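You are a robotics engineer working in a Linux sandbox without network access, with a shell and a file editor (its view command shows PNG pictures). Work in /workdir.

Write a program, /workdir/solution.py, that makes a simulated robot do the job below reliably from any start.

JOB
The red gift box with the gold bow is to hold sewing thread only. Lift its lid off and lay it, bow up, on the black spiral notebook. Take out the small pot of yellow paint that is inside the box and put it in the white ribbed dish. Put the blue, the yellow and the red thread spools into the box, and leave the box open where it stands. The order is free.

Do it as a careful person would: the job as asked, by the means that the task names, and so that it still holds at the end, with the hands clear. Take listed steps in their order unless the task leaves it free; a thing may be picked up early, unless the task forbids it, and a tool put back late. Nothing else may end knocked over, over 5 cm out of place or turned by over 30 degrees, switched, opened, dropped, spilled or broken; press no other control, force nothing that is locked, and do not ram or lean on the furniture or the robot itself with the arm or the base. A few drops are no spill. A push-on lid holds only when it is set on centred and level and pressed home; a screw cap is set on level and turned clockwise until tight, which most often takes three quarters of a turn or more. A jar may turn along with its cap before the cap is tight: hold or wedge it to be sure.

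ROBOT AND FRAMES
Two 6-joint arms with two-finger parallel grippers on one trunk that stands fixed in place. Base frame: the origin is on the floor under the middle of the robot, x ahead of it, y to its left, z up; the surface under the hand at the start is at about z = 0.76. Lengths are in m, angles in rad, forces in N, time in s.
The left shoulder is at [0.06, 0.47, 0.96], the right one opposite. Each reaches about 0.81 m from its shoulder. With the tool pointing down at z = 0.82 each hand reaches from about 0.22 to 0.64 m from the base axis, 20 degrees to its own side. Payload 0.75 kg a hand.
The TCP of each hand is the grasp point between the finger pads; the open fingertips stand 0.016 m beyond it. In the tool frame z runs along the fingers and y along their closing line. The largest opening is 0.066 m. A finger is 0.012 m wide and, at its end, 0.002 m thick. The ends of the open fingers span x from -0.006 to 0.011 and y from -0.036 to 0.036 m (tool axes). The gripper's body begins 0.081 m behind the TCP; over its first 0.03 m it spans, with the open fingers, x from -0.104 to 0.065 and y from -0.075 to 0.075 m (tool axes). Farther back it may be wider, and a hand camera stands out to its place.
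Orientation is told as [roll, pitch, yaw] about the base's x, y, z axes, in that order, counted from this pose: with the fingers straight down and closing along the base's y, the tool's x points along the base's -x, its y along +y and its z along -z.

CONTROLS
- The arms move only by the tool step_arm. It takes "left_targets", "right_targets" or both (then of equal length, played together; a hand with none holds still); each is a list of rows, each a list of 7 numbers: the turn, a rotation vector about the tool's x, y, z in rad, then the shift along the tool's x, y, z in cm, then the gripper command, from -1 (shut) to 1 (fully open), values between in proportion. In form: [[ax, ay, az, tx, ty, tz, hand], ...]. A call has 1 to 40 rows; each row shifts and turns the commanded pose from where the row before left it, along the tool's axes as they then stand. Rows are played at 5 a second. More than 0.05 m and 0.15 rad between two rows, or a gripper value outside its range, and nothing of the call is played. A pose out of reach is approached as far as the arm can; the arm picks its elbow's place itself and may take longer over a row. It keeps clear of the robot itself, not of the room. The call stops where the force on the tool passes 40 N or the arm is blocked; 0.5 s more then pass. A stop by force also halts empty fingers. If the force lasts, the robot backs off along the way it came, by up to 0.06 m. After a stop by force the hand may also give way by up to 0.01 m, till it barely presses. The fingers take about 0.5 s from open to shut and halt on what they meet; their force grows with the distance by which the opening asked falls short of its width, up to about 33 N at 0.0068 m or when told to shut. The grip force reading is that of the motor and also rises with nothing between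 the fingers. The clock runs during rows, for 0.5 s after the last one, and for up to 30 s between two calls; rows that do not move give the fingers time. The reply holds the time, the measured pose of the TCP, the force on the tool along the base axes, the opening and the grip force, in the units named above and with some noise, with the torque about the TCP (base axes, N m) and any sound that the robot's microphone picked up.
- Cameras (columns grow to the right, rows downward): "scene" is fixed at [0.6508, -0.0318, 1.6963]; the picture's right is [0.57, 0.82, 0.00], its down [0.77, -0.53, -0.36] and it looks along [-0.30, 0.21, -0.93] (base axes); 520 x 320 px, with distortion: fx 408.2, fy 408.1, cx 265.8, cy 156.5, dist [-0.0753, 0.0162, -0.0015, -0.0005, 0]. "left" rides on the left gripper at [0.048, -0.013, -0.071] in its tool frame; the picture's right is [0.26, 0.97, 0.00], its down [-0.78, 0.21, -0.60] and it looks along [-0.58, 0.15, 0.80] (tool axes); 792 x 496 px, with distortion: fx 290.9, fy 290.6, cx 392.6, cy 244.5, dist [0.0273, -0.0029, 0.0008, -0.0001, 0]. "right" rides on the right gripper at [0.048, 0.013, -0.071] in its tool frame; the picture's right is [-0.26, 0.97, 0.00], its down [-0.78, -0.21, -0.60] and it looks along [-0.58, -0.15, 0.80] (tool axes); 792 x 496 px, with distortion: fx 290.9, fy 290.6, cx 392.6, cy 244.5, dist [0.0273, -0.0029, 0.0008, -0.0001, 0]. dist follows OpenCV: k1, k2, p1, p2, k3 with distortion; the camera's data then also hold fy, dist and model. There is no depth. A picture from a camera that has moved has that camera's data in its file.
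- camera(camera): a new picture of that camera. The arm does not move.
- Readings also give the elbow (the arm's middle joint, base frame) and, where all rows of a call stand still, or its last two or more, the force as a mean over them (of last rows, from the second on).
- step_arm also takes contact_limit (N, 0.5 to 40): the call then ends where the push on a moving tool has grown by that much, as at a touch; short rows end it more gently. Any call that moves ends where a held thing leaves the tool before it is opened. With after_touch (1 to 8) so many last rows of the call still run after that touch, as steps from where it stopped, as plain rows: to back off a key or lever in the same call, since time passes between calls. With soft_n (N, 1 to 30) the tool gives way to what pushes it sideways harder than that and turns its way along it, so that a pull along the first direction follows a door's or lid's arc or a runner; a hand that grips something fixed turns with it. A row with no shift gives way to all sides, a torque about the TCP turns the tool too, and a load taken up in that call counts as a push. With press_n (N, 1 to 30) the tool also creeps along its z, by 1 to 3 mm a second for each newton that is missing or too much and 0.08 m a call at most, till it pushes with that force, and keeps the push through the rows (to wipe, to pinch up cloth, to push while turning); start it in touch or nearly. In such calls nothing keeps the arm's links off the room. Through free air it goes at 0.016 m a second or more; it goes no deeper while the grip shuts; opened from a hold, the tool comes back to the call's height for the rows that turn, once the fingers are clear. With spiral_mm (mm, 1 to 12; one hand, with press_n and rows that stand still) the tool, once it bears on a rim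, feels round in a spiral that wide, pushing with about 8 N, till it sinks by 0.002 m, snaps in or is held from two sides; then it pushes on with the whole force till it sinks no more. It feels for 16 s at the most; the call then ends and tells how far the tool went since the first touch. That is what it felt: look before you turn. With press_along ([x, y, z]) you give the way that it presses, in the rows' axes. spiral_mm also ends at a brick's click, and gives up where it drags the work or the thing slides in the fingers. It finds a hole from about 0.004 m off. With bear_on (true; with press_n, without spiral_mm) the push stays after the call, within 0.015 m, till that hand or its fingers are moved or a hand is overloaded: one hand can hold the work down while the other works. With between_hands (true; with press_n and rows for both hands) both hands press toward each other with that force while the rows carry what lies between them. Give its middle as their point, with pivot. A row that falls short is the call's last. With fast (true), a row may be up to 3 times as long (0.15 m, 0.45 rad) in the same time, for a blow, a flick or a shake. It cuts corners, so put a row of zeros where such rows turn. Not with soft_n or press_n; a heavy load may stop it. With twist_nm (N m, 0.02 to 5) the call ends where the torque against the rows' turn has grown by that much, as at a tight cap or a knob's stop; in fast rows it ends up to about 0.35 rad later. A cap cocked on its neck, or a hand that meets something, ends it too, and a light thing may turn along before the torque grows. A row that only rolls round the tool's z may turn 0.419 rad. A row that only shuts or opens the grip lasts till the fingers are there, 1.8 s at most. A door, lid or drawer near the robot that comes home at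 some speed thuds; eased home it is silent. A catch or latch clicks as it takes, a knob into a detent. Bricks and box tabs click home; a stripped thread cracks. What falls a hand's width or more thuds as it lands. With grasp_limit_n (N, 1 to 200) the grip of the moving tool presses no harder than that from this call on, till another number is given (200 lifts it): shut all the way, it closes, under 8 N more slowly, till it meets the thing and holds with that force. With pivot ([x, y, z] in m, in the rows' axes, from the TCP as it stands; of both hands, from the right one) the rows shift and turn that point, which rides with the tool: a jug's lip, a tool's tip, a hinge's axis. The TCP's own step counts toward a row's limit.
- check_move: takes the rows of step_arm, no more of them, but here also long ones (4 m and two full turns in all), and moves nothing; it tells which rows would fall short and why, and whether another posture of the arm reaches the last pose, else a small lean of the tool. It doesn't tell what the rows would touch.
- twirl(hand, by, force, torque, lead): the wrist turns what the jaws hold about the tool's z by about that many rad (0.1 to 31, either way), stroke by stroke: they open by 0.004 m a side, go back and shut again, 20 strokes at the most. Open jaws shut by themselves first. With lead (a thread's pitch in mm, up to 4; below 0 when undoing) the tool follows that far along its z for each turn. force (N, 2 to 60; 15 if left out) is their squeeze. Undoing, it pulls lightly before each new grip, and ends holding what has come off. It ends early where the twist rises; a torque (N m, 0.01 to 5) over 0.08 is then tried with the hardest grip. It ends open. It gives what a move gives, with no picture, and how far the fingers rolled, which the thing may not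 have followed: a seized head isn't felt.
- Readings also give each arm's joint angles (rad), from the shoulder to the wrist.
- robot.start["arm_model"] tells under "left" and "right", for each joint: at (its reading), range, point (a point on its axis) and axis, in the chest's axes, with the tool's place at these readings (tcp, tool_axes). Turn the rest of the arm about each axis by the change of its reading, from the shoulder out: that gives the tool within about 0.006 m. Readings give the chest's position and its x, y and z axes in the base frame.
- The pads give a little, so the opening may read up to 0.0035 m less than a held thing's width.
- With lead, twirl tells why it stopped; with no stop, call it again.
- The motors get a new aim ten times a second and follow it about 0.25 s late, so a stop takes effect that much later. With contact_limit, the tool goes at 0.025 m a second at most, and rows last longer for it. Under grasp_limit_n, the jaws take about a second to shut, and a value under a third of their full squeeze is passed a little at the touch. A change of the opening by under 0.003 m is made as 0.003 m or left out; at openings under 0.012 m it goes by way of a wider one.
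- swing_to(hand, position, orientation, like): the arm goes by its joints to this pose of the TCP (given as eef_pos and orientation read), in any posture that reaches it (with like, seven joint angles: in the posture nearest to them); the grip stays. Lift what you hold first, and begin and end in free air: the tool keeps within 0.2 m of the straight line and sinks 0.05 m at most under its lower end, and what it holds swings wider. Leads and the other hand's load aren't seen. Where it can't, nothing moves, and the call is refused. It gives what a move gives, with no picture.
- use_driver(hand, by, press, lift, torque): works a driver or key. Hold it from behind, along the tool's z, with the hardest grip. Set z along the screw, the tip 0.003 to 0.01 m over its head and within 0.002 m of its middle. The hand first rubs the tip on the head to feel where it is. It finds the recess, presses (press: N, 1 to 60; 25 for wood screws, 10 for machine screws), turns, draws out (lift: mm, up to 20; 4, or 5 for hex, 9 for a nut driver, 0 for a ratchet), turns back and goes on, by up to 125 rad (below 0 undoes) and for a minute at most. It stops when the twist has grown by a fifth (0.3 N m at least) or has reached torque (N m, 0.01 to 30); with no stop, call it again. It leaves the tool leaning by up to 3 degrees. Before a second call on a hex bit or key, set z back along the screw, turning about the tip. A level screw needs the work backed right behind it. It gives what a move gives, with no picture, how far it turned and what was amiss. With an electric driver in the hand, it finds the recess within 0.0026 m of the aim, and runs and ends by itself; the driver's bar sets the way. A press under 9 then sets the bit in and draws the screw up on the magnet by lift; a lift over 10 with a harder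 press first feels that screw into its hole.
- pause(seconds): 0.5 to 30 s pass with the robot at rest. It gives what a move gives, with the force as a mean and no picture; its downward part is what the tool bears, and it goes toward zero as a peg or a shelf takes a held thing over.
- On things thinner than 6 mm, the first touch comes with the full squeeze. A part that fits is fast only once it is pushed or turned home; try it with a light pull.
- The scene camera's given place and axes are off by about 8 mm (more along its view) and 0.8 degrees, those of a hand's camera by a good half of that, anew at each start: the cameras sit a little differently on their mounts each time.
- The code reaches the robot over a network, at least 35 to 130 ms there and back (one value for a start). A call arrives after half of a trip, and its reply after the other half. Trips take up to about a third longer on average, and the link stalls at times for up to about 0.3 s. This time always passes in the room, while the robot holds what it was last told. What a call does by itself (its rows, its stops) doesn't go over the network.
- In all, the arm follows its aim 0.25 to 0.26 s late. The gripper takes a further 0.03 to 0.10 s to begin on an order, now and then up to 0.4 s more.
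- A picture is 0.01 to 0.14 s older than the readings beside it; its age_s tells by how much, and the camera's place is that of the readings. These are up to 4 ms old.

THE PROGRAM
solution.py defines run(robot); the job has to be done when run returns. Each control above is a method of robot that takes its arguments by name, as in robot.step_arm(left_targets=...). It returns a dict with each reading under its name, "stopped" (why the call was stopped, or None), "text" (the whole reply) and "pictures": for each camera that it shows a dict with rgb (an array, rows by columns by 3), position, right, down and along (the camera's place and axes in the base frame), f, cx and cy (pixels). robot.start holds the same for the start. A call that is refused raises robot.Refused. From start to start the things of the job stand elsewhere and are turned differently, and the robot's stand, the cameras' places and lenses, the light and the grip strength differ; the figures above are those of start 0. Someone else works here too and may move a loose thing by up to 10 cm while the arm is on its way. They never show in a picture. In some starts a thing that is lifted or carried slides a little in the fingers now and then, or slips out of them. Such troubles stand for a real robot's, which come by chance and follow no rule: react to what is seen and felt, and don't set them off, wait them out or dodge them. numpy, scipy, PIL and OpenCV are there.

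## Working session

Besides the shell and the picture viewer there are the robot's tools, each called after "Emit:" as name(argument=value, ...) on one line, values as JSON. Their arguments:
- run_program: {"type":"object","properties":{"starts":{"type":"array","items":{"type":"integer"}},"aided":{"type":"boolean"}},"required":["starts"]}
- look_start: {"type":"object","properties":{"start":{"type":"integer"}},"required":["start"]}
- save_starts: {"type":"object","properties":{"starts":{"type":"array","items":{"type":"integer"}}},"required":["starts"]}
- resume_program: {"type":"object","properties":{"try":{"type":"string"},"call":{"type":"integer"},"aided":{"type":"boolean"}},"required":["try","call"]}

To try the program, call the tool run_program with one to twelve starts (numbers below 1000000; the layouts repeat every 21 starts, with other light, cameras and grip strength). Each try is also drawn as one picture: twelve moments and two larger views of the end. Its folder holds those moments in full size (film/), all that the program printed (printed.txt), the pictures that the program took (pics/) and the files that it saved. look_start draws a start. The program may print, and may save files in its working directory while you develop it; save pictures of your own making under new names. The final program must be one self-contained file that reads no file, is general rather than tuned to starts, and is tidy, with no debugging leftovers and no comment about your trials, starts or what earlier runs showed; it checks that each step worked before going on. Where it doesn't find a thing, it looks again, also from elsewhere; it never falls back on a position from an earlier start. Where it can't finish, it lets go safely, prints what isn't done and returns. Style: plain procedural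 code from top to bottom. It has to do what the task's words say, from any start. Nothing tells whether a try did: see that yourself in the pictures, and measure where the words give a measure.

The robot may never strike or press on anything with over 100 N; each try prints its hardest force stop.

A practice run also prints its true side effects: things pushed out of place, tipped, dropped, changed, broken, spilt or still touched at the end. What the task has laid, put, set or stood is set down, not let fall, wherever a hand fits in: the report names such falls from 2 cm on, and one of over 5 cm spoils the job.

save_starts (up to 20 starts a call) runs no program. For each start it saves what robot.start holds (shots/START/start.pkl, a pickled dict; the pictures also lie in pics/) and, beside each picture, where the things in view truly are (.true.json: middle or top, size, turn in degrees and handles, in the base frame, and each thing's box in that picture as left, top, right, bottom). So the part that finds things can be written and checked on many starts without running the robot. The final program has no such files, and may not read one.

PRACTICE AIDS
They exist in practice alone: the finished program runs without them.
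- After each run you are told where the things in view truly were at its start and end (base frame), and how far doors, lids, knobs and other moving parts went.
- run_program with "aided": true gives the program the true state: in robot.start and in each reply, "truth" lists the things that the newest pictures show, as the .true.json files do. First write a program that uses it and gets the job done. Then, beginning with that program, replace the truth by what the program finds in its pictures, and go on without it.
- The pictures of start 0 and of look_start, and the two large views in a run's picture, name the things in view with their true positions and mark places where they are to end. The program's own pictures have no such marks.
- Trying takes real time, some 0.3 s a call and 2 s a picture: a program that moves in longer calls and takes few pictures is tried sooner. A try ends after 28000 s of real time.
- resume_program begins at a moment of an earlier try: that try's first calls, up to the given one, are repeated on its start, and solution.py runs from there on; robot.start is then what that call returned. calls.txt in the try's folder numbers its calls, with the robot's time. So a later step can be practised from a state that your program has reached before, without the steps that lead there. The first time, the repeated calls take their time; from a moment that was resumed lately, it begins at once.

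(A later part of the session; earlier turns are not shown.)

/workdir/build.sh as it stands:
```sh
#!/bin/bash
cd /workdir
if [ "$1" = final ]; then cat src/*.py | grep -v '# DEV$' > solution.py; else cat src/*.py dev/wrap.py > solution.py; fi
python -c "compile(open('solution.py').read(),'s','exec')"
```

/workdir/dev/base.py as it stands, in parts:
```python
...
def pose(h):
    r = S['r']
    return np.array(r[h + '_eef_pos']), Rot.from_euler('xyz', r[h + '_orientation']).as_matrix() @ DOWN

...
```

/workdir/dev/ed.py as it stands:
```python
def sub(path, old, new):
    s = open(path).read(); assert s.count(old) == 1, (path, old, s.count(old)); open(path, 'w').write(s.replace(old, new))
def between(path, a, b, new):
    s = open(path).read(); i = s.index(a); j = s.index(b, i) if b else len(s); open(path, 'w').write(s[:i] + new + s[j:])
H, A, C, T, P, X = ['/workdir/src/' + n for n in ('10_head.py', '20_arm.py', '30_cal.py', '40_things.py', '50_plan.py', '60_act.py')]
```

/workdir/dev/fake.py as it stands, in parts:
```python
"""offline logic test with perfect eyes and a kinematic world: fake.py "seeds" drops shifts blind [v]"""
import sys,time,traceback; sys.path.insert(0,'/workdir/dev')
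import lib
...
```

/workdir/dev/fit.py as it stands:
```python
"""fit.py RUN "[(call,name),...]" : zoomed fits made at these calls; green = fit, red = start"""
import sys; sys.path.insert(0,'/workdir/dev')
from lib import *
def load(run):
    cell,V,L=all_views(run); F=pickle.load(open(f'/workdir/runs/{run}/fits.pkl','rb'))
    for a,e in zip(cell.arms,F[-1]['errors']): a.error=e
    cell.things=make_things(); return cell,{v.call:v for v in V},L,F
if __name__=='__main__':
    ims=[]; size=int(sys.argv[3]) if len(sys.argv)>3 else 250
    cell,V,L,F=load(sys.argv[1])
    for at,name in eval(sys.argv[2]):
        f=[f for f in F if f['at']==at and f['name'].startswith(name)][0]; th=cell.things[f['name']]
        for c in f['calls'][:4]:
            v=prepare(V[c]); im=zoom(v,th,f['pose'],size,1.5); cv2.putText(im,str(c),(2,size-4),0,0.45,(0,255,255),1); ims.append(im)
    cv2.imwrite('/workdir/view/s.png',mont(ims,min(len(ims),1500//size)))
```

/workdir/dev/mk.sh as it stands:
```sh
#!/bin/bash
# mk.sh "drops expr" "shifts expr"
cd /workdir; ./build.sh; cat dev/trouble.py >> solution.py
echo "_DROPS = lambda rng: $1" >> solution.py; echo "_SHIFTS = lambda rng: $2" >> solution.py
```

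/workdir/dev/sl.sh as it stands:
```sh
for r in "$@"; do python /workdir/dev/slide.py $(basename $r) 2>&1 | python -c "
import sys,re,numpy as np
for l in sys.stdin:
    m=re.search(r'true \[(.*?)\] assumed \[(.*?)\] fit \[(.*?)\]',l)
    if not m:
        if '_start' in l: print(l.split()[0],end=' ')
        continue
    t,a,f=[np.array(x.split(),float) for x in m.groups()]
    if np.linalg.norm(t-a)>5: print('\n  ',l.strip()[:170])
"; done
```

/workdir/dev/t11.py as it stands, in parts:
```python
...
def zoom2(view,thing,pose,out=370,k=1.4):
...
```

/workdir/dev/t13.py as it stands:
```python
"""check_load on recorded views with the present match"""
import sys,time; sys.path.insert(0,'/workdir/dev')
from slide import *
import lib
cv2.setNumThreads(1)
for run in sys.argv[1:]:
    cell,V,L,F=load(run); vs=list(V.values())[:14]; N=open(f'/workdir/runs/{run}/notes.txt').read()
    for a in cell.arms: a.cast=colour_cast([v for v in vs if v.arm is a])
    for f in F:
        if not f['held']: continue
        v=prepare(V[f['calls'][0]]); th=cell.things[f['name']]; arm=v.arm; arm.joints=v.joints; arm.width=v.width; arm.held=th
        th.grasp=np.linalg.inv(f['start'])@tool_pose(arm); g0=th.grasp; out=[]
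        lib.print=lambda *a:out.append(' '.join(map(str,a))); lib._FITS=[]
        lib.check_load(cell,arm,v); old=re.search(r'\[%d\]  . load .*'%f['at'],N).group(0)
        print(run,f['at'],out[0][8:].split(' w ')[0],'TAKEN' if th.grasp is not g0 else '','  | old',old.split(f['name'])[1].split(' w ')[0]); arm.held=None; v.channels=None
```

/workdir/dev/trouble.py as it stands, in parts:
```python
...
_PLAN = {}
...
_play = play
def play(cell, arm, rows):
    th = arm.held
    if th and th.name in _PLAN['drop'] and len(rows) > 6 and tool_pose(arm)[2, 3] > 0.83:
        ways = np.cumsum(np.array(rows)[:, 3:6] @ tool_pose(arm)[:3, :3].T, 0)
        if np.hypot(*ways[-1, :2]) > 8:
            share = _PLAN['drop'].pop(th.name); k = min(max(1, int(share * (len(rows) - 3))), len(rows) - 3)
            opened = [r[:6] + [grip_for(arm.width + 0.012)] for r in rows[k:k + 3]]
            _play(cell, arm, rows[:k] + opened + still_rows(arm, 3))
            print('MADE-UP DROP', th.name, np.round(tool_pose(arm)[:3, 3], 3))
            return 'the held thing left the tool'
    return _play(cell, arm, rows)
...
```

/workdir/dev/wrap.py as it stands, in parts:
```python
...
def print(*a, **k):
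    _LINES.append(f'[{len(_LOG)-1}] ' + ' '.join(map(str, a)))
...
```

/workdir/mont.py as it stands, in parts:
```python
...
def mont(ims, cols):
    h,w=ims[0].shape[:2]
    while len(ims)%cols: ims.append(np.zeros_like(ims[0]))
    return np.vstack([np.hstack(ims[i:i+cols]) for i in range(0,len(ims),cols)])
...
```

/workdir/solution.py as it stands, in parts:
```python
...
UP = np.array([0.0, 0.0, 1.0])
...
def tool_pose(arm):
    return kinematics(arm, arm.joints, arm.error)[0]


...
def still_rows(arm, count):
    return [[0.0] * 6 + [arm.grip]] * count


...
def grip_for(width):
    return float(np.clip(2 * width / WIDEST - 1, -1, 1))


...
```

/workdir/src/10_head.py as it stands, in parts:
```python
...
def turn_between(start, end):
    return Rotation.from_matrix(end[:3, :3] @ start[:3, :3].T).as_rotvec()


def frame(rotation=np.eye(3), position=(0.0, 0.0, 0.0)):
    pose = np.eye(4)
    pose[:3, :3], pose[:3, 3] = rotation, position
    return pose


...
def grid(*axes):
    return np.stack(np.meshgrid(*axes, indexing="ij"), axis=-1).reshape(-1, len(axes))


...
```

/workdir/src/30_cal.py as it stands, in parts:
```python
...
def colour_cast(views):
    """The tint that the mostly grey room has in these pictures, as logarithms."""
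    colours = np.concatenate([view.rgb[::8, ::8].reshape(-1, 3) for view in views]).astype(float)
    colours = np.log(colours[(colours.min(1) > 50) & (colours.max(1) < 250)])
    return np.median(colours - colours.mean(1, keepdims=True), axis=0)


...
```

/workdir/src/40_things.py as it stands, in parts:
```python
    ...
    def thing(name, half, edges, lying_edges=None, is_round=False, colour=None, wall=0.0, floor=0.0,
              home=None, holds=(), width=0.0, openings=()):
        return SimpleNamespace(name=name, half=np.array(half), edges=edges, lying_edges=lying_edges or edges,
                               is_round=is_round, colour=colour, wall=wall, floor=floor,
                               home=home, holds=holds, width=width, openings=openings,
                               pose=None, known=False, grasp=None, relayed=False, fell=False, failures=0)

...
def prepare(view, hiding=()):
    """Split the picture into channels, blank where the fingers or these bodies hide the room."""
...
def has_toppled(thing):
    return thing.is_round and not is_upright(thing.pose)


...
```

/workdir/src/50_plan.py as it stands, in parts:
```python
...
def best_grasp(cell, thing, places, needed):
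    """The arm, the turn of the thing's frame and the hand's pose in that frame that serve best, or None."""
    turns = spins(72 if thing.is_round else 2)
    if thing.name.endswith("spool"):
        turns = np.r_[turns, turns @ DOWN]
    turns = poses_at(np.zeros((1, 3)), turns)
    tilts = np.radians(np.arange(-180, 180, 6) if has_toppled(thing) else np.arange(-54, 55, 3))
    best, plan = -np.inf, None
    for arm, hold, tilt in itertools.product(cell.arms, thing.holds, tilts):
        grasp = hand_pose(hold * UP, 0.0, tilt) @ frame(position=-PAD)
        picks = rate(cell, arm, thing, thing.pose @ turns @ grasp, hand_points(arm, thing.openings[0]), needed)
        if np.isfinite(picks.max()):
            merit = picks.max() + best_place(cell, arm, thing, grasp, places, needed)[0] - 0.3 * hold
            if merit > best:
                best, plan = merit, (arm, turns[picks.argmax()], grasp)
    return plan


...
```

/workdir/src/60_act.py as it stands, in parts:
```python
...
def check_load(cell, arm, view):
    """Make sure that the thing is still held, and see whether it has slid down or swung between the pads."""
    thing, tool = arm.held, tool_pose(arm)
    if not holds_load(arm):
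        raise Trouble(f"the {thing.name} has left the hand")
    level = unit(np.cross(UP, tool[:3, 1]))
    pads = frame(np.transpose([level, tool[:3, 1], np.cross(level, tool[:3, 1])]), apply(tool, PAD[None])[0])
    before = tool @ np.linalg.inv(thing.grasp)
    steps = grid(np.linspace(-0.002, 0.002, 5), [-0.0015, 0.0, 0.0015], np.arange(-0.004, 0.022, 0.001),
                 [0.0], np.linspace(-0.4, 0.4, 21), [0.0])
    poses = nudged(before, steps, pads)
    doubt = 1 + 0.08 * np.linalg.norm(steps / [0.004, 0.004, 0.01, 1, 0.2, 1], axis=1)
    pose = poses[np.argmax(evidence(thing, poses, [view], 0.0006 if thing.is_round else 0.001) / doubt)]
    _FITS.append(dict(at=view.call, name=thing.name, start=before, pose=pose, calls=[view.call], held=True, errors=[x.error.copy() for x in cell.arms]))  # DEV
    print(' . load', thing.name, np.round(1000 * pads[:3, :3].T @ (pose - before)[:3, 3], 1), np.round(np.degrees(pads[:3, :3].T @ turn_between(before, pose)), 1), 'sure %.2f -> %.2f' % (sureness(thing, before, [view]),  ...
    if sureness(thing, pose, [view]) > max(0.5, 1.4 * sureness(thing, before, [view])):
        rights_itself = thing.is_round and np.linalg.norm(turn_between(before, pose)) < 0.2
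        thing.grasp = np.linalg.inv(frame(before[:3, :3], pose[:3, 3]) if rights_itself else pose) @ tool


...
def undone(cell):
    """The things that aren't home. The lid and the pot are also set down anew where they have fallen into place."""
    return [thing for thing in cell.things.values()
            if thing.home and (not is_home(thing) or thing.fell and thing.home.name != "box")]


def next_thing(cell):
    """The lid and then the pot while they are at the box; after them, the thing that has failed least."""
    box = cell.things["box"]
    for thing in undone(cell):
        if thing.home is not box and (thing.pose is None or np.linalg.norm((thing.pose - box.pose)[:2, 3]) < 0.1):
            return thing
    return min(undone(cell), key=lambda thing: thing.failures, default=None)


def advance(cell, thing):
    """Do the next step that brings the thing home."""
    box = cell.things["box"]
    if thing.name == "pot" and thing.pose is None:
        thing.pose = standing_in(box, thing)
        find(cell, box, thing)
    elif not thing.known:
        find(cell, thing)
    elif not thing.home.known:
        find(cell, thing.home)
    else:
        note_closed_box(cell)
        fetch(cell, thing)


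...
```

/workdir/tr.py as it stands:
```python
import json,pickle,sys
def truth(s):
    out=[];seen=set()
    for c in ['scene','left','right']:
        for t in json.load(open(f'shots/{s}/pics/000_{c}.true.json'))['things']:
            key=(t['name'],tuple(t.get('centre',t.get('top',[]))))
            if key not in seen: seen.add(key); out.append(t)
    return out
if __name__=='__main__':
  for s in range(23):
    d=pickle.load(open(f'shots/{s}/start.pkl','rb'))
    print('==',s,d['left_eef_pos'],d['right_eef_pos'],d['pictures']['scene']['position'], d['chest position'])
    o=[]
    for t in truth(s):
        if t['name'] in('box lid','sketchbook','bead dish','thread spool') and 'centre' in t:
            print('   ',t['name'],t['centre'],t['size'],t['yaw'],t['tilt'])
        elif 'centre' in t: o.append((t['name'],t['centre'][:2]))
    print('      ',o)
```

```bash
cd /workdir; cat runs/01[235]_*/notes.txt | grep -o "plan [a-z]* .*tilt [-0-9]*" | awk '{print $2,$NF}' | sort -k2 -n | uniq -c | tail -6; cat > /tmp/e.py <<'EOF'
import sys; sys.path.insert(0,'/workdir/dev')
from ed import *
between(X,'def next_thing(','def advance(','''def next_thing(cell):
    """First a thing that is lost, then the lid and the pot while they are at the box, then what has failed least."""
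    def rank(thing):
        if not thing.known:
            return -1 if thing.name == "pot" and thing.pose is None else -2
        at_box = np.linalg.norm((thing.pose - box.pose)[:2, 3]) < 0.1
        return -1 if at_box and thing.home is not box else thing.failures

    box = cell.things["box"]
    return min(undone(cell), key=rank, default=None)


''')
sub(P,'np.arange(-180, 180, 6) if has_toppled(thing) else np.arange(-54, 55, 3)','np.arange(-177, 180, 6) if has_toppled(thing) else np.arange(-51, 52, 3)')
EOF
python /tmp/e.py; ./build.sh; export OMP_NUM_THREADS=1 OPENBLAS_NUM_THREADS=1; timeout 560 python dev/fake.py "range(43,63)" 1.5 0 0 > /tmp/f1.txt 2>&1 & timeout 560 python dev/fake.py "range(63,83)" 1.5 5 0.03 > /tmp/f2.txt 2>&1; wait; cat /tmp/f1.txt /tmp/f2.txt | sed 's/ | !the [a-z]* arm stopped: the held thing left the tool.//g' | grep "FAIL\|HIT\|Trace\|RELE\|UNRE\|room\|steady\|rest" | cut -c1-600; cat /tmp/f1.txt /tmp/f2.txt | wc -l
```

```text
      1 pot 30
      3 pot 33
      1 pot 36
      2 pot 42
      2 pot 48
      5 pot 51
46 33s 335 FAILED ['pot'] >lid left home | >pot left spare | >pot right home | DROP pot [0.27 0.06 0.78] lying | >blue left home | >yellow right spare | >yellow left home | >red left home | DROP red [0.4  0.04 0.77] lying | !no hand gets at the pot. | >red right spare | DROP red [0.42 0.03 0.78]  | !no hand gets at the pot. | >red left home | !no hand gets at the pot. | !no hand gets at the pot. | !no hand gets at the pot. | Not done: the pot is not set in its place, the dish.
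48 18s 91 FAILED ['pot', 'blue spool', 'yellow spool', 'red spool'] >lid left home | >pot left spare | DROP pot [0.49 0.17 0.79] lying | !no hand gets at the pot. | !no hand gets at the pot. | !no hand gets at the pot. | !no hand gets at the pot. | !no hand gets at the pot. | Not done: the pot is not set in its place, the dish. | Not done: the blue is not set in its place, the box. | Not done: the yellow is not set in its place, the box. | Not done: the red is not set in its place, the box.
53 57s 339 FAILED ['pot', 'yellow spool'] >lid left home | DROP lid [0.38 0.33 0.79]  | >pot left spare | DROP pot [0.51 0.09 0.79]  | >pot left spare 0.001 | DROP pot [0.34 0.08 0.78]  | >blue left home | >yellow left home | DROP yellow [ 0.38 -0.1   0.77] lying | >red left home | DROP red [ 0.24 -0.03  0.78]  | >lid left home | !no hand gets at the yellow. | >red left home | DROP red [ 0.24 -0.04  0.78]  | >pot right home | DROP pot [0.43 0.01 0.78] lying | !no hand gets at the yellow. | >red left home | !no hand gets at the pot. | !no hand gets at the yellow. | !no hand gets at the pot. | !
54 53s 300 FAILED ['red spool'] >lid left home | DROP lid [0.53 0.26 0.79]  | >pot left spare | >pot right home | >blue left home | >yellow right spare | >yellow left home | >red left home | DROP red [0.44 0.1  0.78] lying | >lid left home | !no hand gets at the red. | !no hand gets at the red. | !no hand gets at the red. | !no hand gets at the red. | !no hand gets at the red. | Not done: the red is not set in its place, the box.
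55 63s 383 FAILED ['yellow spool'] >lid left home | DROP lid [0.48 0.15 0.87]  | >lid left home | >pot left spare | >pot right home | >blue right spare | >blue left home | >yellow right spare | >yellow left home | DROP yellow [0.41 0.1  0.77] lying | >red left home | DROP red [0.29 0.08 0.78]  | !no hand gets at the yellow. | >red left home | >yellow left spare 0.001 | DROP yellow [0.41 0.09 0.77] lying | !no hand gets at the yellow. | !no hand gets at the yellow. | !no hand gets at the yellow. | Not done: the yellow is not set in its place, the box.
63 24s 130 FAILED ['pot', 'blue spool', 'yellow spool', 'red spool'] >lid left home | >pot left spare | !the pot is not where it was. | >pot left spare | DROP pot [0.5  0.1  0.79]  | >pot left spare | DROP pot [0.52 0.08 0.79] lying | !no hand gets at the pot. | !no hand gets at the pot. | !no hand gets at the pot. | Not done: the pot is not set in its place, the dish. | Not done: the blue is not set in its place, the box. | Not done: the yellow is not set in its place, the box. | Not done: the red is not set in its place, the box.
64 33s 542 OK !the lid is not where it was. | !the pot is not where it was. | DROP blue [0.28 0.   0.77] lying | DROP red [ 0.32 -0.05  0.78]  | !the pot is not where it was. | HIT red -6 | DROP blue [0.46 0.11 0.77] lying | DROP blue [0.36 0.   0.78] 
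66 27s 420 FAILED ['pot'] >lid left home | >pot left spare | >pot right home | DROP pot [ 0.41 -0.02  0.78]  | >blue right spare | >blue left home | >yellow right spare | >yellow left home | DROP yellow [0.5  0.08 0.78] lying | >red left home | SHIFT notebook [0.05 0.04] | DROP red [0.4  0.05 0.78]  | >pot right home | DROP pot [ 0.42 -0.02  0.78] lying | >red left home | >pot left spare 0.001 | DROP pot [ 0.4  -0.01  0.78] lying | >pot right home 0.0005 | DROP pot [ 0.4  -0.02  0.78] lying | !no hand gets at the pot. | !no hand gets at the pot. | Not done: the pot is not set in its place, the
67 26s 415 OK SHIFT notebook [0.08 0.04] | SHIFT notebook [0.03 0.02] | DROP lid [0.5  0.1  0.87]  | !the lid does not rest in its place as it should. | DROP pot [ 0.39 -0.    0.78]  | DROP yellow [0.5  0.08 0.78] lying | !the red is not where it was. | DROP pot [ 0.4  -0.02  0.78] 
73 59s 370 FAILED ['pot'] >lid left home | DROP lid [0.5  0.29 0.79]  | >pot left spare | >pot right home | SHIFT dish [-0.04 -0.04] | DROP pot [ 0.51 -0.08  0.79] lying | >blue left home | DROP blue [ 0.35 -0.04  0.78]  | >yellow right spare | >yellow left home | DROP yellow [0.5  0.12 0.79]  | >red left home | DROP red [0.49 0.15 0.78] lying | >lid left home | DROP lid [0.5  0.29 0.79]  | !no hand gets at the pot. | >blue left home | >lid left home | !the lid is not where it was. | !no hand gets at the pot. | >lid left home | !no hand gets at the pot. | !no hand gets at the pot. | !no hand g
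74 42s 93 FAILED ['pot', 'blue spool', 'yellow spool', 'red spool'] >lid left home | >pot left spare | DROP pot [0.5  0.1  0.79] lying | !no hand gets at the pot. | !no hand gets at the pot. | !no hand gets at the pot. | !no hand gets at the pot. | !no hand gets at the pot. | Not done: the pot is not set in its place, the dish. | Not done: the blue is not set in its place, the box. | Not done: the yellow is not set in its place, the box. | Not done: the red is not set in its place, the box.
75 109s 450 FAILED ['pot'] >lid left home | SHIFT dish [-0.05 -0.  ] | DROP lid [0.55 0.28 0.79]  | >pot left spare | DROP pot [0.35 0.   0.78] lying | >blue left home | DROP blue [0.42 0.08 0.77] lying | >yellow right spare | >yellow left home | >red left home | >lid left home | SHIFT blue [-0.06 -0.01] | >pot right spare | HIT dish -3 | >pot right home | DROP pot [ 0.35 -0.    0.78] lying | !no hand gets at the blue. | !no hand gets at the pot. | >blue left spare 0.001 | >blue left home | DROP blue [0.41 0.05 0.77] lying | !no hand gets at the pot. | >blue left spare 0.001 | DROP blue [0.4  
28
```

Emit:
run_program(starts=[70,71,72,73], aided=true)

```text
start 70: the program ran to its end; ended at 548 s after 361 calls; force stops 0; side effects: none; picture: runs/018_start70/film.png
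truly, at the start (base frame, m): box lid middle [0.5, 0.15, 0.857], turned -90.0 degrees; sketchbook middle [0.5, 0.34, 0.766], turned -90.0 degrees; bead dish top [0.55, 0.01, 0.768], turned -90.0 degrees; thread spool middle [0.326, 0.048, 0.781], turned -7.0 degrees; thread spool middle [0.34, -0.093, 0.781], turned 137.0 degrees; thread spool middle [0.449, -0.064, 0.781], turned 179.0 degrees; spare gift box middle [0.5, 0.15, 0.808], turned -90.0 degrees; moss bag middle [0.339, -0.2, 0.77]; bead dish middle [0.55, 0.01, 0.783], turned -90.0 degrees; display base middle [0.55, -0.085, 0.766], turned -90.0 degrees; silicone finger cap middle [0.548, 0.458, 0.767], turned 161.0 degrees; silicone finger cap middle [0.6, 0.473, 0.767], turned -137.0 degrees
truly, at the end (base frame, m): box lid middle [0.503, 0.34, 0.799], turned 0.0 degrees; sketchbook middle [0.5, 0.34, 0.766], turned -90.0 degrees; yellow paint pot middle [0.545, 0.009, 0.789], turned 171.0 degrees; bead dish top [0.55, 0.01, 0.768], turned -90.0 degrees; thread spool middle [0.516, 0.148, 0.785], turned 51.0 degrees; spare box top [0.501, 0.149, 0.764], turned -91.0 degrees; thread spool middle [0.5, 0.108, 0.785], turned 110.0 degrees; thread spool middle [0.502, 0.182, 0.785], turned 162.0 degrees; moss bag middle [0.339, -0.2, 0.77]; silicone finger cap middle [0.548, 0.458, 0.767], turned 161.0 degrees; spare gift box middle [0.501, 0.149, 0.808], turned -91.0 degrees; silicone finger cap middle [0.6, 0.473, 0.767], turned -137.0 degrees
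truly, parts that move: doll head turns from 0 (shut) to 90 (open) degrees: 0 at the start, 0 to 0 on the way, 0 at the end; glue gun trigger turns from 0 (shut) to 17 (open) degrees: -0 at the start, -0 to -0 on the way, -0 at the end; doll right arm turns from 0 (shut) to 60 (open) degrees: -0 at the start, -0 to -0 on the way, -0 at the end; doll left arm turns from 0 (shut) to 60 (open) degrees: -0 at the start, -0 to -0 on the way, -0 at the end; glue gun stand turns from 70 (shut) to 0 (open) degrees: 0 at the start, 0 to 0 on the way, 0 at the end

start 71: the program ran to its end; ended at 568 s after 364 calls; force stops 0; side effects: none; picture: runs/018_start71/film.png
truly, at the start (base frame, m): box lid middle [0.5, 0.1, 0.857], turned -90.0 degrees; sketchbook middle [0.508, 0.271, 0.766], turned 89.0 degrees; bead dish top [0.528, -0.025, 0.768], turned 90.0 degrees; thread spool middle [0.383, -0.052, 0.781], turned -65.0 degrees; thread spool middle [0.483, -0.214, 0.781], turned 178.0 degrees; thread spool middle [0.403, 0.039, 0.781], turned -103.0 degrees; spare gift box middle [0.5, 0.1, 0.808], turned -90.0 degrees; moss bag middle [0.339, -0.25, 0.77]; bead dish middle [0.528, -0.025, 0.783], turned 90.0 degrees; display base middle [0.55, -0.135, 0.766], turned -90.0 degrees
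truly, at the end (base frame, m): box lid middle [0.51, 0.273, 0.799], turned -1.0 degrees; sketchbook middle [0.508, 0.271, 0.766], turned 89.0 degrees; yellow paint pot middle [0.531, -0.024, 0.789], turned -121.0 degrees; bead dish top [0.528, -0.025, 0.768], turned 90.0 degrees; thread spool middle [0.541, 0.1, 0.785], turned -15.0 degrees; spare box top [0.5, 0.1, 0.764], turned -90.0 degrees; thread spool middle [0.487, 0.101, 0.785], turned -91.0 degrees; thread spool middle [0.494, 0.071, 0.785], turned 162.0 degrees; moss bag middle [0.339, -0.25, 0.77]; silicone finger cap middle [0.548, 0.407, 0.767], turned 161.0 degrees; silicone finger cap middle [0.6, 0.423, 0.767], turned -137.0 degrees
truly, parts that move: doll head turns from 0 (shut) to 90 (open) degrees: 0 at the start, 0 to 0 on the way, 0 at the end; doll right arm turns from 0 (shut) to 60 (open) degrees: -0 at the start, -0 to -0 on the way, -0 at the end; glue gun trigger turns from 0 (shut) to 17 (open) degrees: -0 at the start, -0 to -0 on the way, -0 at the end; glue gun switch slides from 0 (shut) to 8 (open) mm: 8 at the start, 8 to 8 on the way, 8 at the end; glue gun stand turns from 70 (shut) to 0 (open) degrees: 0 at the start, 0 to 0 on the way, 0 at the end

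start 72: the program ran to its end; ended at 622 s after 407 calls; force stops 0; side effects: none; picture: runs/018_start72/film.png
truly, at the start (base frame, m): box lid middle [0.5, 0.1, 0.857], turned -90.0 degrees; sketchbook middle [0.375, 0.326, 0.766], turned 106.0 degrees; bead dish top [0.55, -0.04, 0.768], turned -90.0 degrees; thread spool middle [0.405, -0.158, 0.781], turned 149.0 degrees; thread spool middle [0.309, -0.082, 0.781], turned -148.0 degrees; thread spool middle [0.467, -0.109, 0.781], turned 141.0 degrees; moss bag middle [0.339, -0.25, 0.77]; spare gift box middle [0.5, 0.1, 0.808], turned -90.0 degrees; bead dish middle [0.55, -0.04, 0.783], turned -90.0 degrees; display base middle [0.55, -0.135, 0.766], turned -90.0 degrees
truly, at the end (base frame, m): box lid middle [0.371, 0.333, 0.799], turned 14.0 degrees; sketchbook middle [0.375, 0.326, 0.766], turned 106.0 degrees; yellow paint pot middle [0.552, -0.039, 0.789], turned -121.0 degrees; bead dish top [0.55, -0.04, 0.768], turned -90.0 degrees; thread spool middle [0.503, 0.125, 0.785], turned 113.0 degrees; spare box top [0.502, 0.101, 0.764], turned -92.0 degrees; thread spool middle [0.533, 0.102, 0.785], turned -85.0 degrees; thread spool middle [0.47, 0.103, 0.785], turned -166.0 degrees; moss bag middle [0.339, -0.25, 0.77]; silicone finger cap middle [0.548, 0.407, 0.767], turned 161.0 degrees; silicone finger cap middle [0.6, 0.423, 0.767], turned -137.0 degrees; paint rag middle [0.608, -0.367, 0.761], its own corners [[0.498, -0.274, 0.761], [0.513, -0.471, 0.761], [0.711, -0.457, 0.761], [0.696, -0.26, 0.761]], 100% lying open
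truly, parts that move: doll head turns from 0 (shut) to 90 (open) degrees: 0 at the start, 0 to 0 on the way, 0 at the end; glue gun trigger turns from 0 (shut) to 17 (open) degrees: -0 at the start, -0 to -0 on the way, -0 at the end; glue gun switch slides from 0 (shut) to 8 (open) mm: 8 at the start, 8 to 8 on the way, 8 at the end; doll right arm turns from 0 (shut) to 60 (open) degrees: -0 at the start, -0 to -0 on the way, -0 at the end; glue gun stand turns from 70 (shut) to 0 (open) degrees: 0 at the start, 0 to 0 on the way, 0 at the end; loaded glue stick slides from 0 (shut) to 110 (open) mm: 0 at the start, 0 to 0 on the way, 0 at the end

start 73: the program ran to its end; ended at 555 s after 365 calls; force stops 0; side effects: none; picture: runs/018_start73/film.png
truly, at the start (base frame, m): box lid middle [0.5, 0.1, 0.857], turned -90.0 degrees; sketchbook middle [0.5, 0.29, 0.766], turned -90.0 degrees; bead dish top [0.55, -0.04, 0.768], turned -90.0 degrees; thread spool middle [0.342, -0.03, 0.781], turned 169.0 degrees; thread spool middle [0.428, -0.156, 0.781], turned -81.0 degrees; thread spool middle [0.359, 0.042, 0.781], turned 172.0 degrees; moss bag middle [0.339, -0.25, 0.77]; spare gift box middle [0.5, 0.1, 0.808], turned -90.0 degrees; bead dish middle [0.55, -0.04, 0.783], turned -90.0 degrees; display base middle [0.55, -0.135, 0.766], turned -90.0 degrees
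truly, at the end (base frame, m): box lid middle [0.5, 0.299, 0.799], turned -2.0 degrees; sketchbook middle [0.5, 0.29, 0.766], turned -90.0 degrees; yellow paint pot middle [0.548, -0.039, 0.789], turned -131.0 degrees; bead dish top [0.55, -0.04, 0.768], turned -90.0 degrees; thread spool middle [0.516, 0.099, 0.785], turned -132.0 degrees; spare box top [0.5, 0.1, 0.764], turned -91.0 degrees; thread spool middle [0.476, 0.101, 0.785], turned -6.0 degrees; thread spool middle [0.498, 0.131, 0.785], turned 109.0 degrees; moss bag middle [0.339, -0.25, 0.77]; silicone finger cap middle [0.548, 0.408, 0.767], turned 161.0 degrees; silicone finger cap middle [0.6, 0.423, 0.767], turned -137.0 degrees; paint rag middle [0.608, -0.367, 0.761], its own corners [[0.498, -0.274, 0.761], [0.513, -0.471, 0.761], [0.711, -0.457, 0.761], [0.696, -0.26, 0.761]], 100% lying open
truly, parts that move: doll head turns from 0 (shut) to 90 (open) degrees: 0 at the start, 0 to 0 on the way, 0 at the end; glue gun trigger turns from 0 (shut) to 17 (open) degrees: -0 at the start, -0 to -0 on the way, -0 at the end; glue gun switch slides from 0 (shut) to 8 (open) mm: 8 at the start, 8 to 8 on the way, 8 at the end; glue gun stand turns from 70 (shut) to 0 (open) degrees: 0 at the start, 0 to 0 on the way, 0 at the end; doll right arm turns from 0 (shut) to 60 (open) degrees: -0 at the start, -0 to -0 on the way, -0 at the end
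```

```bash
cd /workdir; cat > dev/sum.py <<'EOF'
import sys,re,pickle,numpy as np,glob,os,collections
np.set_printoptions(suppress=True,precision=1,linewidth=200)
def vec(s): return np.array([float(x) for x in s.split()])
G=collections.defaultdict(list); S=collections.defaultdict(list)
for run in sys.argv[1:]:
    run=os.path.basename(run); N=open(f'/workdir/runs/{run}/notes.txt').read()
    g=np.array([vec(m) for m in re.findall(r'at grasp \[(.*?)\]',N)]); p=np.array([vec(m) for m in re.findall(r'at place \[(.*?)\]',N)])
    for n,s in re.findall(r'glance (.*?) \[.*sure (\S+)',N): G[n.split()[-1]].append(float(s))
    for n,k,v,s in re.findall(r'search (.*?) (\d+) (\d+) \[.*sure (\S+)',N): S[n.split()[-1]+('/far' if int(v)>3 else '')].append(float(s))
    ld=[(int(c),n,vec(a),vec(b),float(s0),float(s1)) for c,n,a,b,s0,s1 in re.findall(r'\[(\d+)\]  . load (.*?) \[(.*?)\] \[(.*?)\] sure (\S+) -> (\S+)',N)]
    print(run,'legs',len(p),'| grasp xy %.1f z %.1f..%.1f'%(np.hypot(*g[:,:2].T).max(),g[:,2].min(),g[:,2].max()),'| place xy %.1f z %.1f..%.1f'%(np.hypot(*p[:,:2].T).max(),p[:,2].min(),p[:,2].max()),'| surveys',len(set(re.findall(r'\[(\d+)\]  . search .* \d \d\d ',N))))
    for c,n,a,b,s0,s1 in ld:
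        if s1>max(0.42,1.4*s0) and (abs(a[2])>4.5 or abs(b[1])>10) or s1<0.42 and n!='lid': print('     load',c,n,a,'rot %.0f'%b[1],s0,s1)
    for l in N.splitlines():
        if ' . ' not in l or 'stopped' in l: print('    ',l[:150])
print('glance',{k:sorted(v)[:3] for k,v in G.items()}); print('search',{k:sorted(v)[:2] for k,v in S.items()})
EOF
python dev/sum.py runs/018_*; grep -h "glance box\|glance dish" runs/018_*/notes.txt | cut -c1-70 | paste - - 
```

```text
018_start70 legs 7 | grasp xy 1.6 z -0.1..1.2 | place xy 3.0 z -0.5..10.5 | surveys 1
018_start71 legs 7 | grasp xy 2.1 z 0.1..1.0 | place xy 1.8 z 0.1..2.6 | surveys 1
018_start72 legs 8 | grasp xy 1.5 z -2.8..1.1 | place xy 2.2 z -0.9..7.2 | surveys 1
     load 149 pot [-2.   1.5  5. ] rot -0 0.41 0.74
018_start73 legs 7 | grasp xy 1.2 z -2.1..0.8 | place xy 1.8 z -0.6..3.7 | surveys 1
     load 99 pot [-3.5  0.   7.6] rot -18 0.2 0.74
glance {'lid': [0.63, 0.64, 0.65], 'pot': [0.57, 0.67, 0.68], 'dish': [0.65, 0.66, 0.74], 'spool': [0.46, 0.52, 0.53], 'box': [0.76, 0.76, 0.77]}
search {'lid/far': [0.72, 0.75], 'spool/far': [0.72, 0.72], 'notebook/far': [0.8, 0.8], 'dish/far': [0.84, 0.85], 'notebook': [0.67, 0.74], 'lid': [0.81, 0.81], 'box': [0.86, 0.87], 'pot': [0.69, 0.7], 'dish': [0.99, 1.0], 'spool': [0.63, 0.64]}
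[148]  . glance dish [ 0.2 -0.1  0. ] sure 0.65	[193]  . glance box [-0.2 -0.1  0.2] sure 0.81
[237]  . glance box [0.3 0.3 0.2] sure 0.79	[325]  . glance box [ 0.4 -0.1  0.3] sure 0.79
[149]  . glance dish [0.  0.8 0.1] sure 0.74	[197]  . glance box [ 1.1  0.1 -0. ] sure 0.80
[284]  . glance box [ 0.4  0.1 -0. ] sure 0.79	[328]  . glance box [-0.4 -0.4  0. ] sure 0.76
[149]  . glance dish [-0.1  0.3 -0. ] sure 0.75	[238]  . glance box [-0.2 -1.   0.4] sure 0.76
[282]  . glance box [-0.5  0.7  0.3] sure 0.77	[369]  . glance box [0.  0.7 0.3] sure 0.79
[150]  . glance dish [0.2 0.1 0. ] sure 0.66	[198]  . glance box [ 0.1 -0.2  0. ] sure 0.77
[284]  . glance box [ 0.1  0.1 -0.1] sure 0.81	[329]  . glance box [0.4 0.3 0.2] sure 0.78
```

```bash
cd /workdir; for s in 70 72 73; do grep -h "plan\|load\|at place" runs/018_start$s/notes.txt | sed -n 5,13p | cut -c1-130; done; bash dev/sl.sh runs/018_*
```

```text
[75]  . plan pot left spare 0.004 tilt 3 hold 0.0050
[97]  . load pot [-0.2 -0.  -1.1] [-0.  -2.3  0. ] sure 0.76 -> 0.75 w 0.0375
[103]  . load pot [-0.  -1.5 -1. ] [-0. -0.  0.] sure 0.56 -> 0.60 w 0.0375
[109]  . at place [-0.3  0.4  1. ] [ 0.2 -0.  -0.1] False
[120]  . plan pot right home 0.004 tilt 33 hold 0.0160
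[143]  . load pot [ 1.   1.5 -1. ] [ 0. -0. -0.] sure 0.68 -> 0.72 w 0.0396
[148]  . load pot [ 1.   1.5 -1. ] [0. 0. 0.] sure 0.58 -> 0.70 w 0.0396
[153]  . at place [-2.2 -0.9  0.9] [-0.2  0.6 -0.1] True
[165]  . plan blue spool left home 0.004 tilt -0 hold 0.0040
[77]  . plan pot left spare 0.004 tilt 3 hold 0.0050
[99]  . load pot [-1. -0.  2.] [0. 0. 0.] sure 0.74 -> 0.76 w 0.0373
[105]  . load pot [-1.  0.  2.] [-0. -0.  0.] sure 0.51 -> 0.56 w 0.0373
[112]  . at place [ 1.2 -1.9  7.2] [-0.6 -0.2  0. ] False
[123]  . plan pot right home 0.004 tilt 24 hold 0.0160
[145]  . load pot [-1.4 -0.   5. ] [0.  2.3 0. ] sure 0.53 -> 0.74 w 0.0402
[149]  . load pot [-2.   1.5  5. ] [ 0. -0.  0.] sure 0.41 -> 0.74 w 0.0402
[156]  . at place [0.6 0.6 2. ] [ 0.4 -0.1  0.2] True
[169]  . plan blue spool right spare 0.004 tilt -0 hold 0.0040
[78]  . plan pot left spare 0.004 tilt 3 hold 0.0050
[99]  . load pot [-3.5  0.   7.6] [  0.  -18.3  -0. ] sure 0.20 -> 0.74 w 0.0384
[105]  . load pot [ 2.1 -0.  -1. ] [-0.   4.6  0. ] sure 0.52 -> 0.49 w 0.0384
[112]  . at place [ 1.3 -0.4  3.2] [-0.3 -0.1  0.1] False
[123]  . plan pot right home 0.004 tilt 27 hold 0.0160
[145]  . load pot [ 1.  -1.5 -2. ] [-0.  0. -0.] sure 0.55 -> 0.72 w 0.04
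[150]  . load pot [ 0. -0. -1.] [ 0. -0.  0.] sure 0.56 -> 0.72 w 0.04
[157]  . at place [-0.7  1.7  0.6] [ 0.3  0.2 -0.1] True
[170]  . plan blue spool left home 0.004 tilt 6 hold 0.0040
018_start70 
   52 lid l true [11.  -1.4 42.1] assumed [ 5.1 -2.3 36. ] fit [ 4.9 -2.3 36.9] tilt 1->5 {'tilt': 0}
018_start71 018_start72 
   53 lid l true [13.3 -4.  31.8] assumed [ 8.5 -0.3 31.9] fit [ 8.7  1.2 28.7] tilt 1->3 {'tilt': 2}

   99 pot l true [-2.5 -1.8 13.7] assumed [1.9 0.5 9.8] fit [ 1.1  0.5 11.9] tilt 2->2 {'tilt': 2} [ 0.  1. 20.]

   105 pot l true [-3.3 -0.8 16.3] assumed [1.9 0.5 9.8] fit [ 1.1  0.5 11.9] tilt 3->3 {'tilt': 3} [-1.  0. 20.]

   191 blue s r true [ 2.8 -0.2  7. ] assumed [ 2.7  0.6 12.3] fit [ 2.7  0.6 11.3] tilt 1->1 {'tilt': 1}

   276 yellow l true [-0.2  0.4 14.6] assumed [ 3.3  0.3 10.9] fit [4.  0.3 9.7] tilt 1->1 {'tilt': 1}

   363 red sp l true [-1.2 -3.1 13.6] assumed [ 2.8  0.2 11.5] fit [ 2.8  1.7 10.5] tilt 0->0 {'tilt': 1}
018_start73 
   99 pot l true [ 2.6  1.  21.3] assumed [ 2.7 -0.4 12.9] fit [-0.3 -0.4 20.7] tilt 0->19 {'tilt': 4} [-1.  1. 20.]
```

```bash
cd /workdir; cat > dev/t15.py <<'EOF'
import sys,time; sys.path.insert(0,'/workdir/dev')
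from t11 import *
ims=[]
for run,ats in eval(sys.argv[1]):
    cell,V,L,F=load(run); vs=list(V.values())[:14]
    for a in cell.arms: a.cast=colour_cast([v for v in vs if v.arm is a])
    for at in ats:
        f=[f for f in F if f['at']==at and f['held']][0]; th=cell.things[f['name']]; v=prepare(V[at])
        ims+=[zoom2(v,th,f['start'],370,1.2),zoom2(v,th,f['pose'],370,1.2)]
        print(at,[(t['name'],t['centre'],t.get('tilt')) for t in v.truth or [] if 'paint pot' in t['name'] and 'centre' in t])
cv2.imwrite('/workdir/view/s.png',mont(ims,4))
EOF
python dev/t15.py "[('018_start73',[99,105]),('018_start72',[99,105]),('012_start5',[97,103])]"; grep -n "at place" runs/018_start70/notes.txt
```

```text
99 [('yellow paint pot', [0.502, 0.1, 0.822], 4), ('yellow paint pot lid', [0.501, 0.101, 0.842], 4)]
105 [('yellow paint pot', [0.289, 0.029, 0.905], 12), ('yellow paint pot lid', [0.291, 0.025, 0.925], 12)]
99 [('yellow paint pot', [0.503, 0.099, 0.833], 2), ('yellow paint pot lid', [0.503, 0.1, 0.853], 2)]
105 [('yellow paint pot', [0.355, -0.011, 0.9], 3), ('yellow paint pot lid', [0.354, -0.011, 0.92], 3)]
97 [('yellow paint pot', [0.501, 0.097, 0.814], 9), ('yellow paint pot lid', [0.502, 0.1, 0.834], 9)]
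103 [('yellow paint pot', [0.341, -0.012, 0.882], 9), ('yellow paint pot lid', [0.343, -0.01, 0.901], 9)]
14:[58]  . at place [ 2.9 -0.8 10.5] [-0.1 -1.  -0.1] True
26:[109]  . at place [-0.3  0.4  1. ] [ 0.2 -0.  -0.1] False
36:[153]  . at place [-2.2 -0.9  0.9] [-0.2  0.6 -0.1] True
47:[199]  . at place [0.2 0.8 0.2] [ 0.  -0.1  0.3] True
58:[244]  . at place [ 0.4 -0.8  0.8] [-0.2 -0.2 -0.1] True
69:[285]  . at place [-0.4 -0.2  0.6] [-0.2  0.2 -0. ] False
79:[331]  . at place [ 0.3  0.7 -0.5] [ 0.4 -0.  -0.1] True
```

View /workdir/view/s.png

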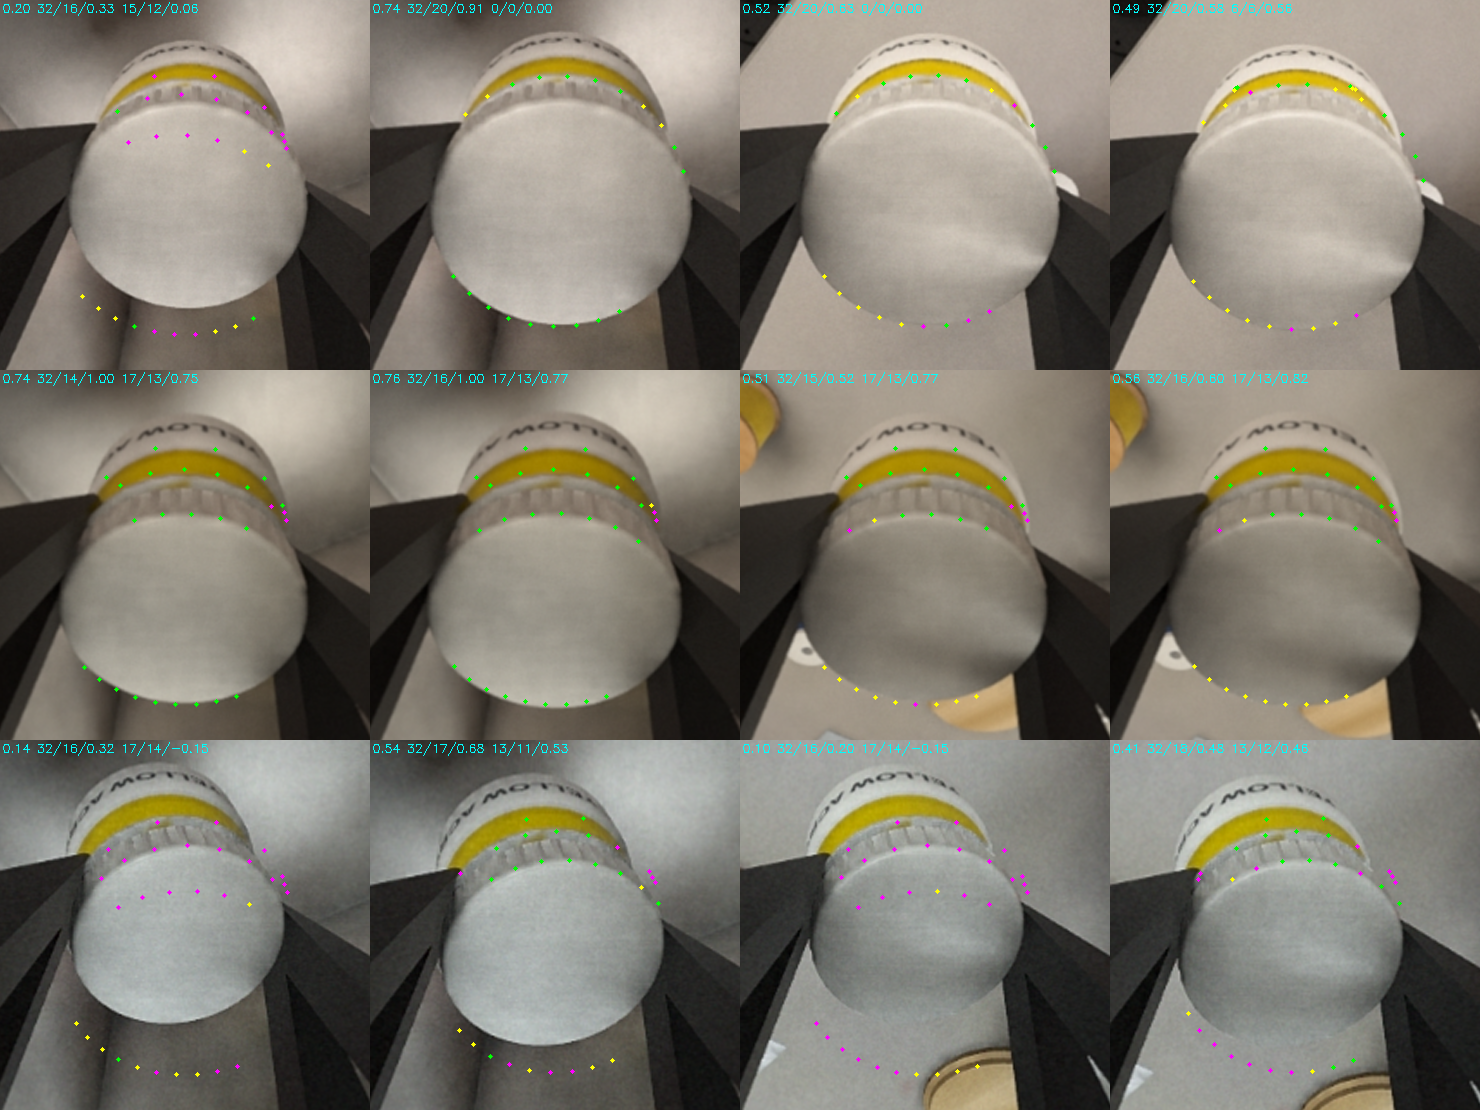

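```bash
cd /workdir; cat > /tmp/e.py <<'EOF'
import sys; sys.path.insert(0,'/workdir/dev')
from ed import *
sub(X,'''    steps = grid(np.linspace(-0.002, 0.002, 5), [-0.0015, 0.0, 0.0015], np.arange(-0.004, 0.022, 0.001),
                 [0.0], np.linspace(-0.4, 0.4, 21), [0.0])
''','''    swings = np.linspace(-0.16, 0.16, 9) if thing.is_round else np.linspace(-0.4, 0.4, 21)
    steps = grid(np.linspace(-0.003, 0.003, 7), [-0.0015, 0.0, 0.0015], np.arange(-0.004, 0.022, 0.001), [0], swings, [0])
''')
sub(X,'''        rights_itself = thing.is_round and np.linalg.norm(turn_between(before, pose)) < 0.2
        thing.grasp = np.linalg.inv(frame(before[:3, :3], pose[:3, 3]) if rights_itself else pose) @ tool
''','''        # A round thing that has swung a little rights itself as it is set down.
        thing.grasp = np.linalg.inv(frame(before[:3, :3], pose[:3, 3]) if thing.is_round else pose) @ tool
''')
EOF
python /tmp/e.py; export OMP_NUM_THREADS=1 OPENBLAS_NUM_THREADS=1; python dev/t13.py 018_start73 018_start72 012_start5 012_start7 | grep "pot\|TAKEN" | cut -c1-95
```

```text
018_start73 99 pot [-0.4  0.   6.9] [ 0.  -4.6 -0. ] sure 0.20 -> 0.70 TAKEN   | old  [-3.5  0.
018_start73 105 pot [ 2.1 -0.  -1. ] [-0.   4.6  0. ] sure 0.52 -> 0.49    | old  [ 2.1 -0.  -1
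018_start73 145 pot [ 1.  -1.5 -2. ] [-0. -0. -0.] sure 0.55 -> 0.72    | old  [ 1.  -1.5 -2. ]
018_start73 150 pot [ 0. -0. -1.] [0. 0. 0.] sure 0.56 -> 0.72    | old  [ 0. -0. -1.] [ 0. -0.
018_start72 99 pot [-1. -0.  2.] [ 0. -0.  0.] sure 0.74 -> 0.76    | old  [-1. -0.  2.] [0. 0.
018_start72 105 pot [-1.  0.  2.] [ 0. -0.  0.] sure 0.51 -> 0.56    | old  [-1.  0.  2.] [-0. 
018_start72 145 pot [-3.  0.  6.] [-0. -0.  0.] sure 0.53 -> 0.75 TAKEN   | old  [-1.4 -0.   5.
018_start72 149 pot [-3.   1.5  6. ] [ 0. -0.  0.] sure 0.41 -> 0.75 TAKEN   | old  [-2.   1.5 
012_start5 97 pot [-2.1 -1.5 14.9] [-0.  -4.6 -0. ] sure 0.14 -> 0.71 TAKEN   | old  [ 0.  -1.1
012_start5 103 pot [ 2.9 -1.5 -0.1] [ 0.  -6.9  0. ] sure 0.10 -> 0.45    | old  [-0.1 -0.8  6.
012_start5 141 pot [ 0.5  0.  -2. ] [-0.  -2.3  0. ] sure 0.58 -> 0.74    | old  [-0.9  0.1 -0.
012_start5 146 pot [ 1.  0. -2.] [-0.  0. -0.] sure 0.51 -> 0.63    | old  [-0.5  0.1 -1. ] [ 0
012_start7 97 pot [-3.4 -1.5  8.8] [ 0.  -6.9 -0. ] sure 0.25 -> 0.74 TAKEN   | old  [-1.3  0.1
012_start7 103 pot [-0.7 -1.5  4.8] [ 0.  -4.6 -0. ] sure 0.27 -> 0.52 TAKEN   | old  [-1.4 -0.
012_start7 143 pot [-0.  -1.5 -1. ] [-0.  0. -0.] sure 0.52 -> 0.73    | old  [ 0.  -0.2 -1.4] 
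012_start7 148 pot [ 2.  -1.5 -2. ] [ 0. -0.  0.] sure 0.49 -> 0.72 TAKEN   | old  [ 0.4 -0.3 -
```

```bash
cd /workdir; python - <<'EOF'
import sys; sys.path.insert(0,'/workdir/dev')
from ed import *
sub('/workdir/dev/trouble.py','''    if th and th.name in _PLAN['drop'] and len(rows) > 6''','''    if not th: _PLAN['z0'] = tool_pose(arm)[2, 3]
    if th and _PLAN['drop'].get(th.name, 0) < 0 and tool_pose(arm)[2, 3] - _PLAN['z0'] > -_PLAN['drop'][th.name]:
        _PLAN['drop'].pop(th.name)
        _play(cell, arm, [r[:6] + [grip_for(arm.width + 0.008)] for r in rows[:3]] + still_rows(arm, 3))
        print('MADE-UP SLIP', th.name, np.round(tool_pose(arm)[:3, 3], 3))
        return 'the held thing left the tool'
    if th and _PLAN['drop'].get(th.name, 0) > 0 and len(rows) > 6''')
EOF
bash dev/mk.sh "{n: round(-rng.uniform(0.015,0.042),3) for n in ['pot','blue spool','lid','yellow spool','red spool']}" "{}"; tail -3 solution.py
```

```text
    _setup(robot); _run2(robot)
_DROPS = lambda rng: {n: round(-rng.uniform(0.015,0.042),3) for n in ['pot','blue spool','lid','yellow spool','red spool']}
_SHIFTS = lambda rng: {}
```

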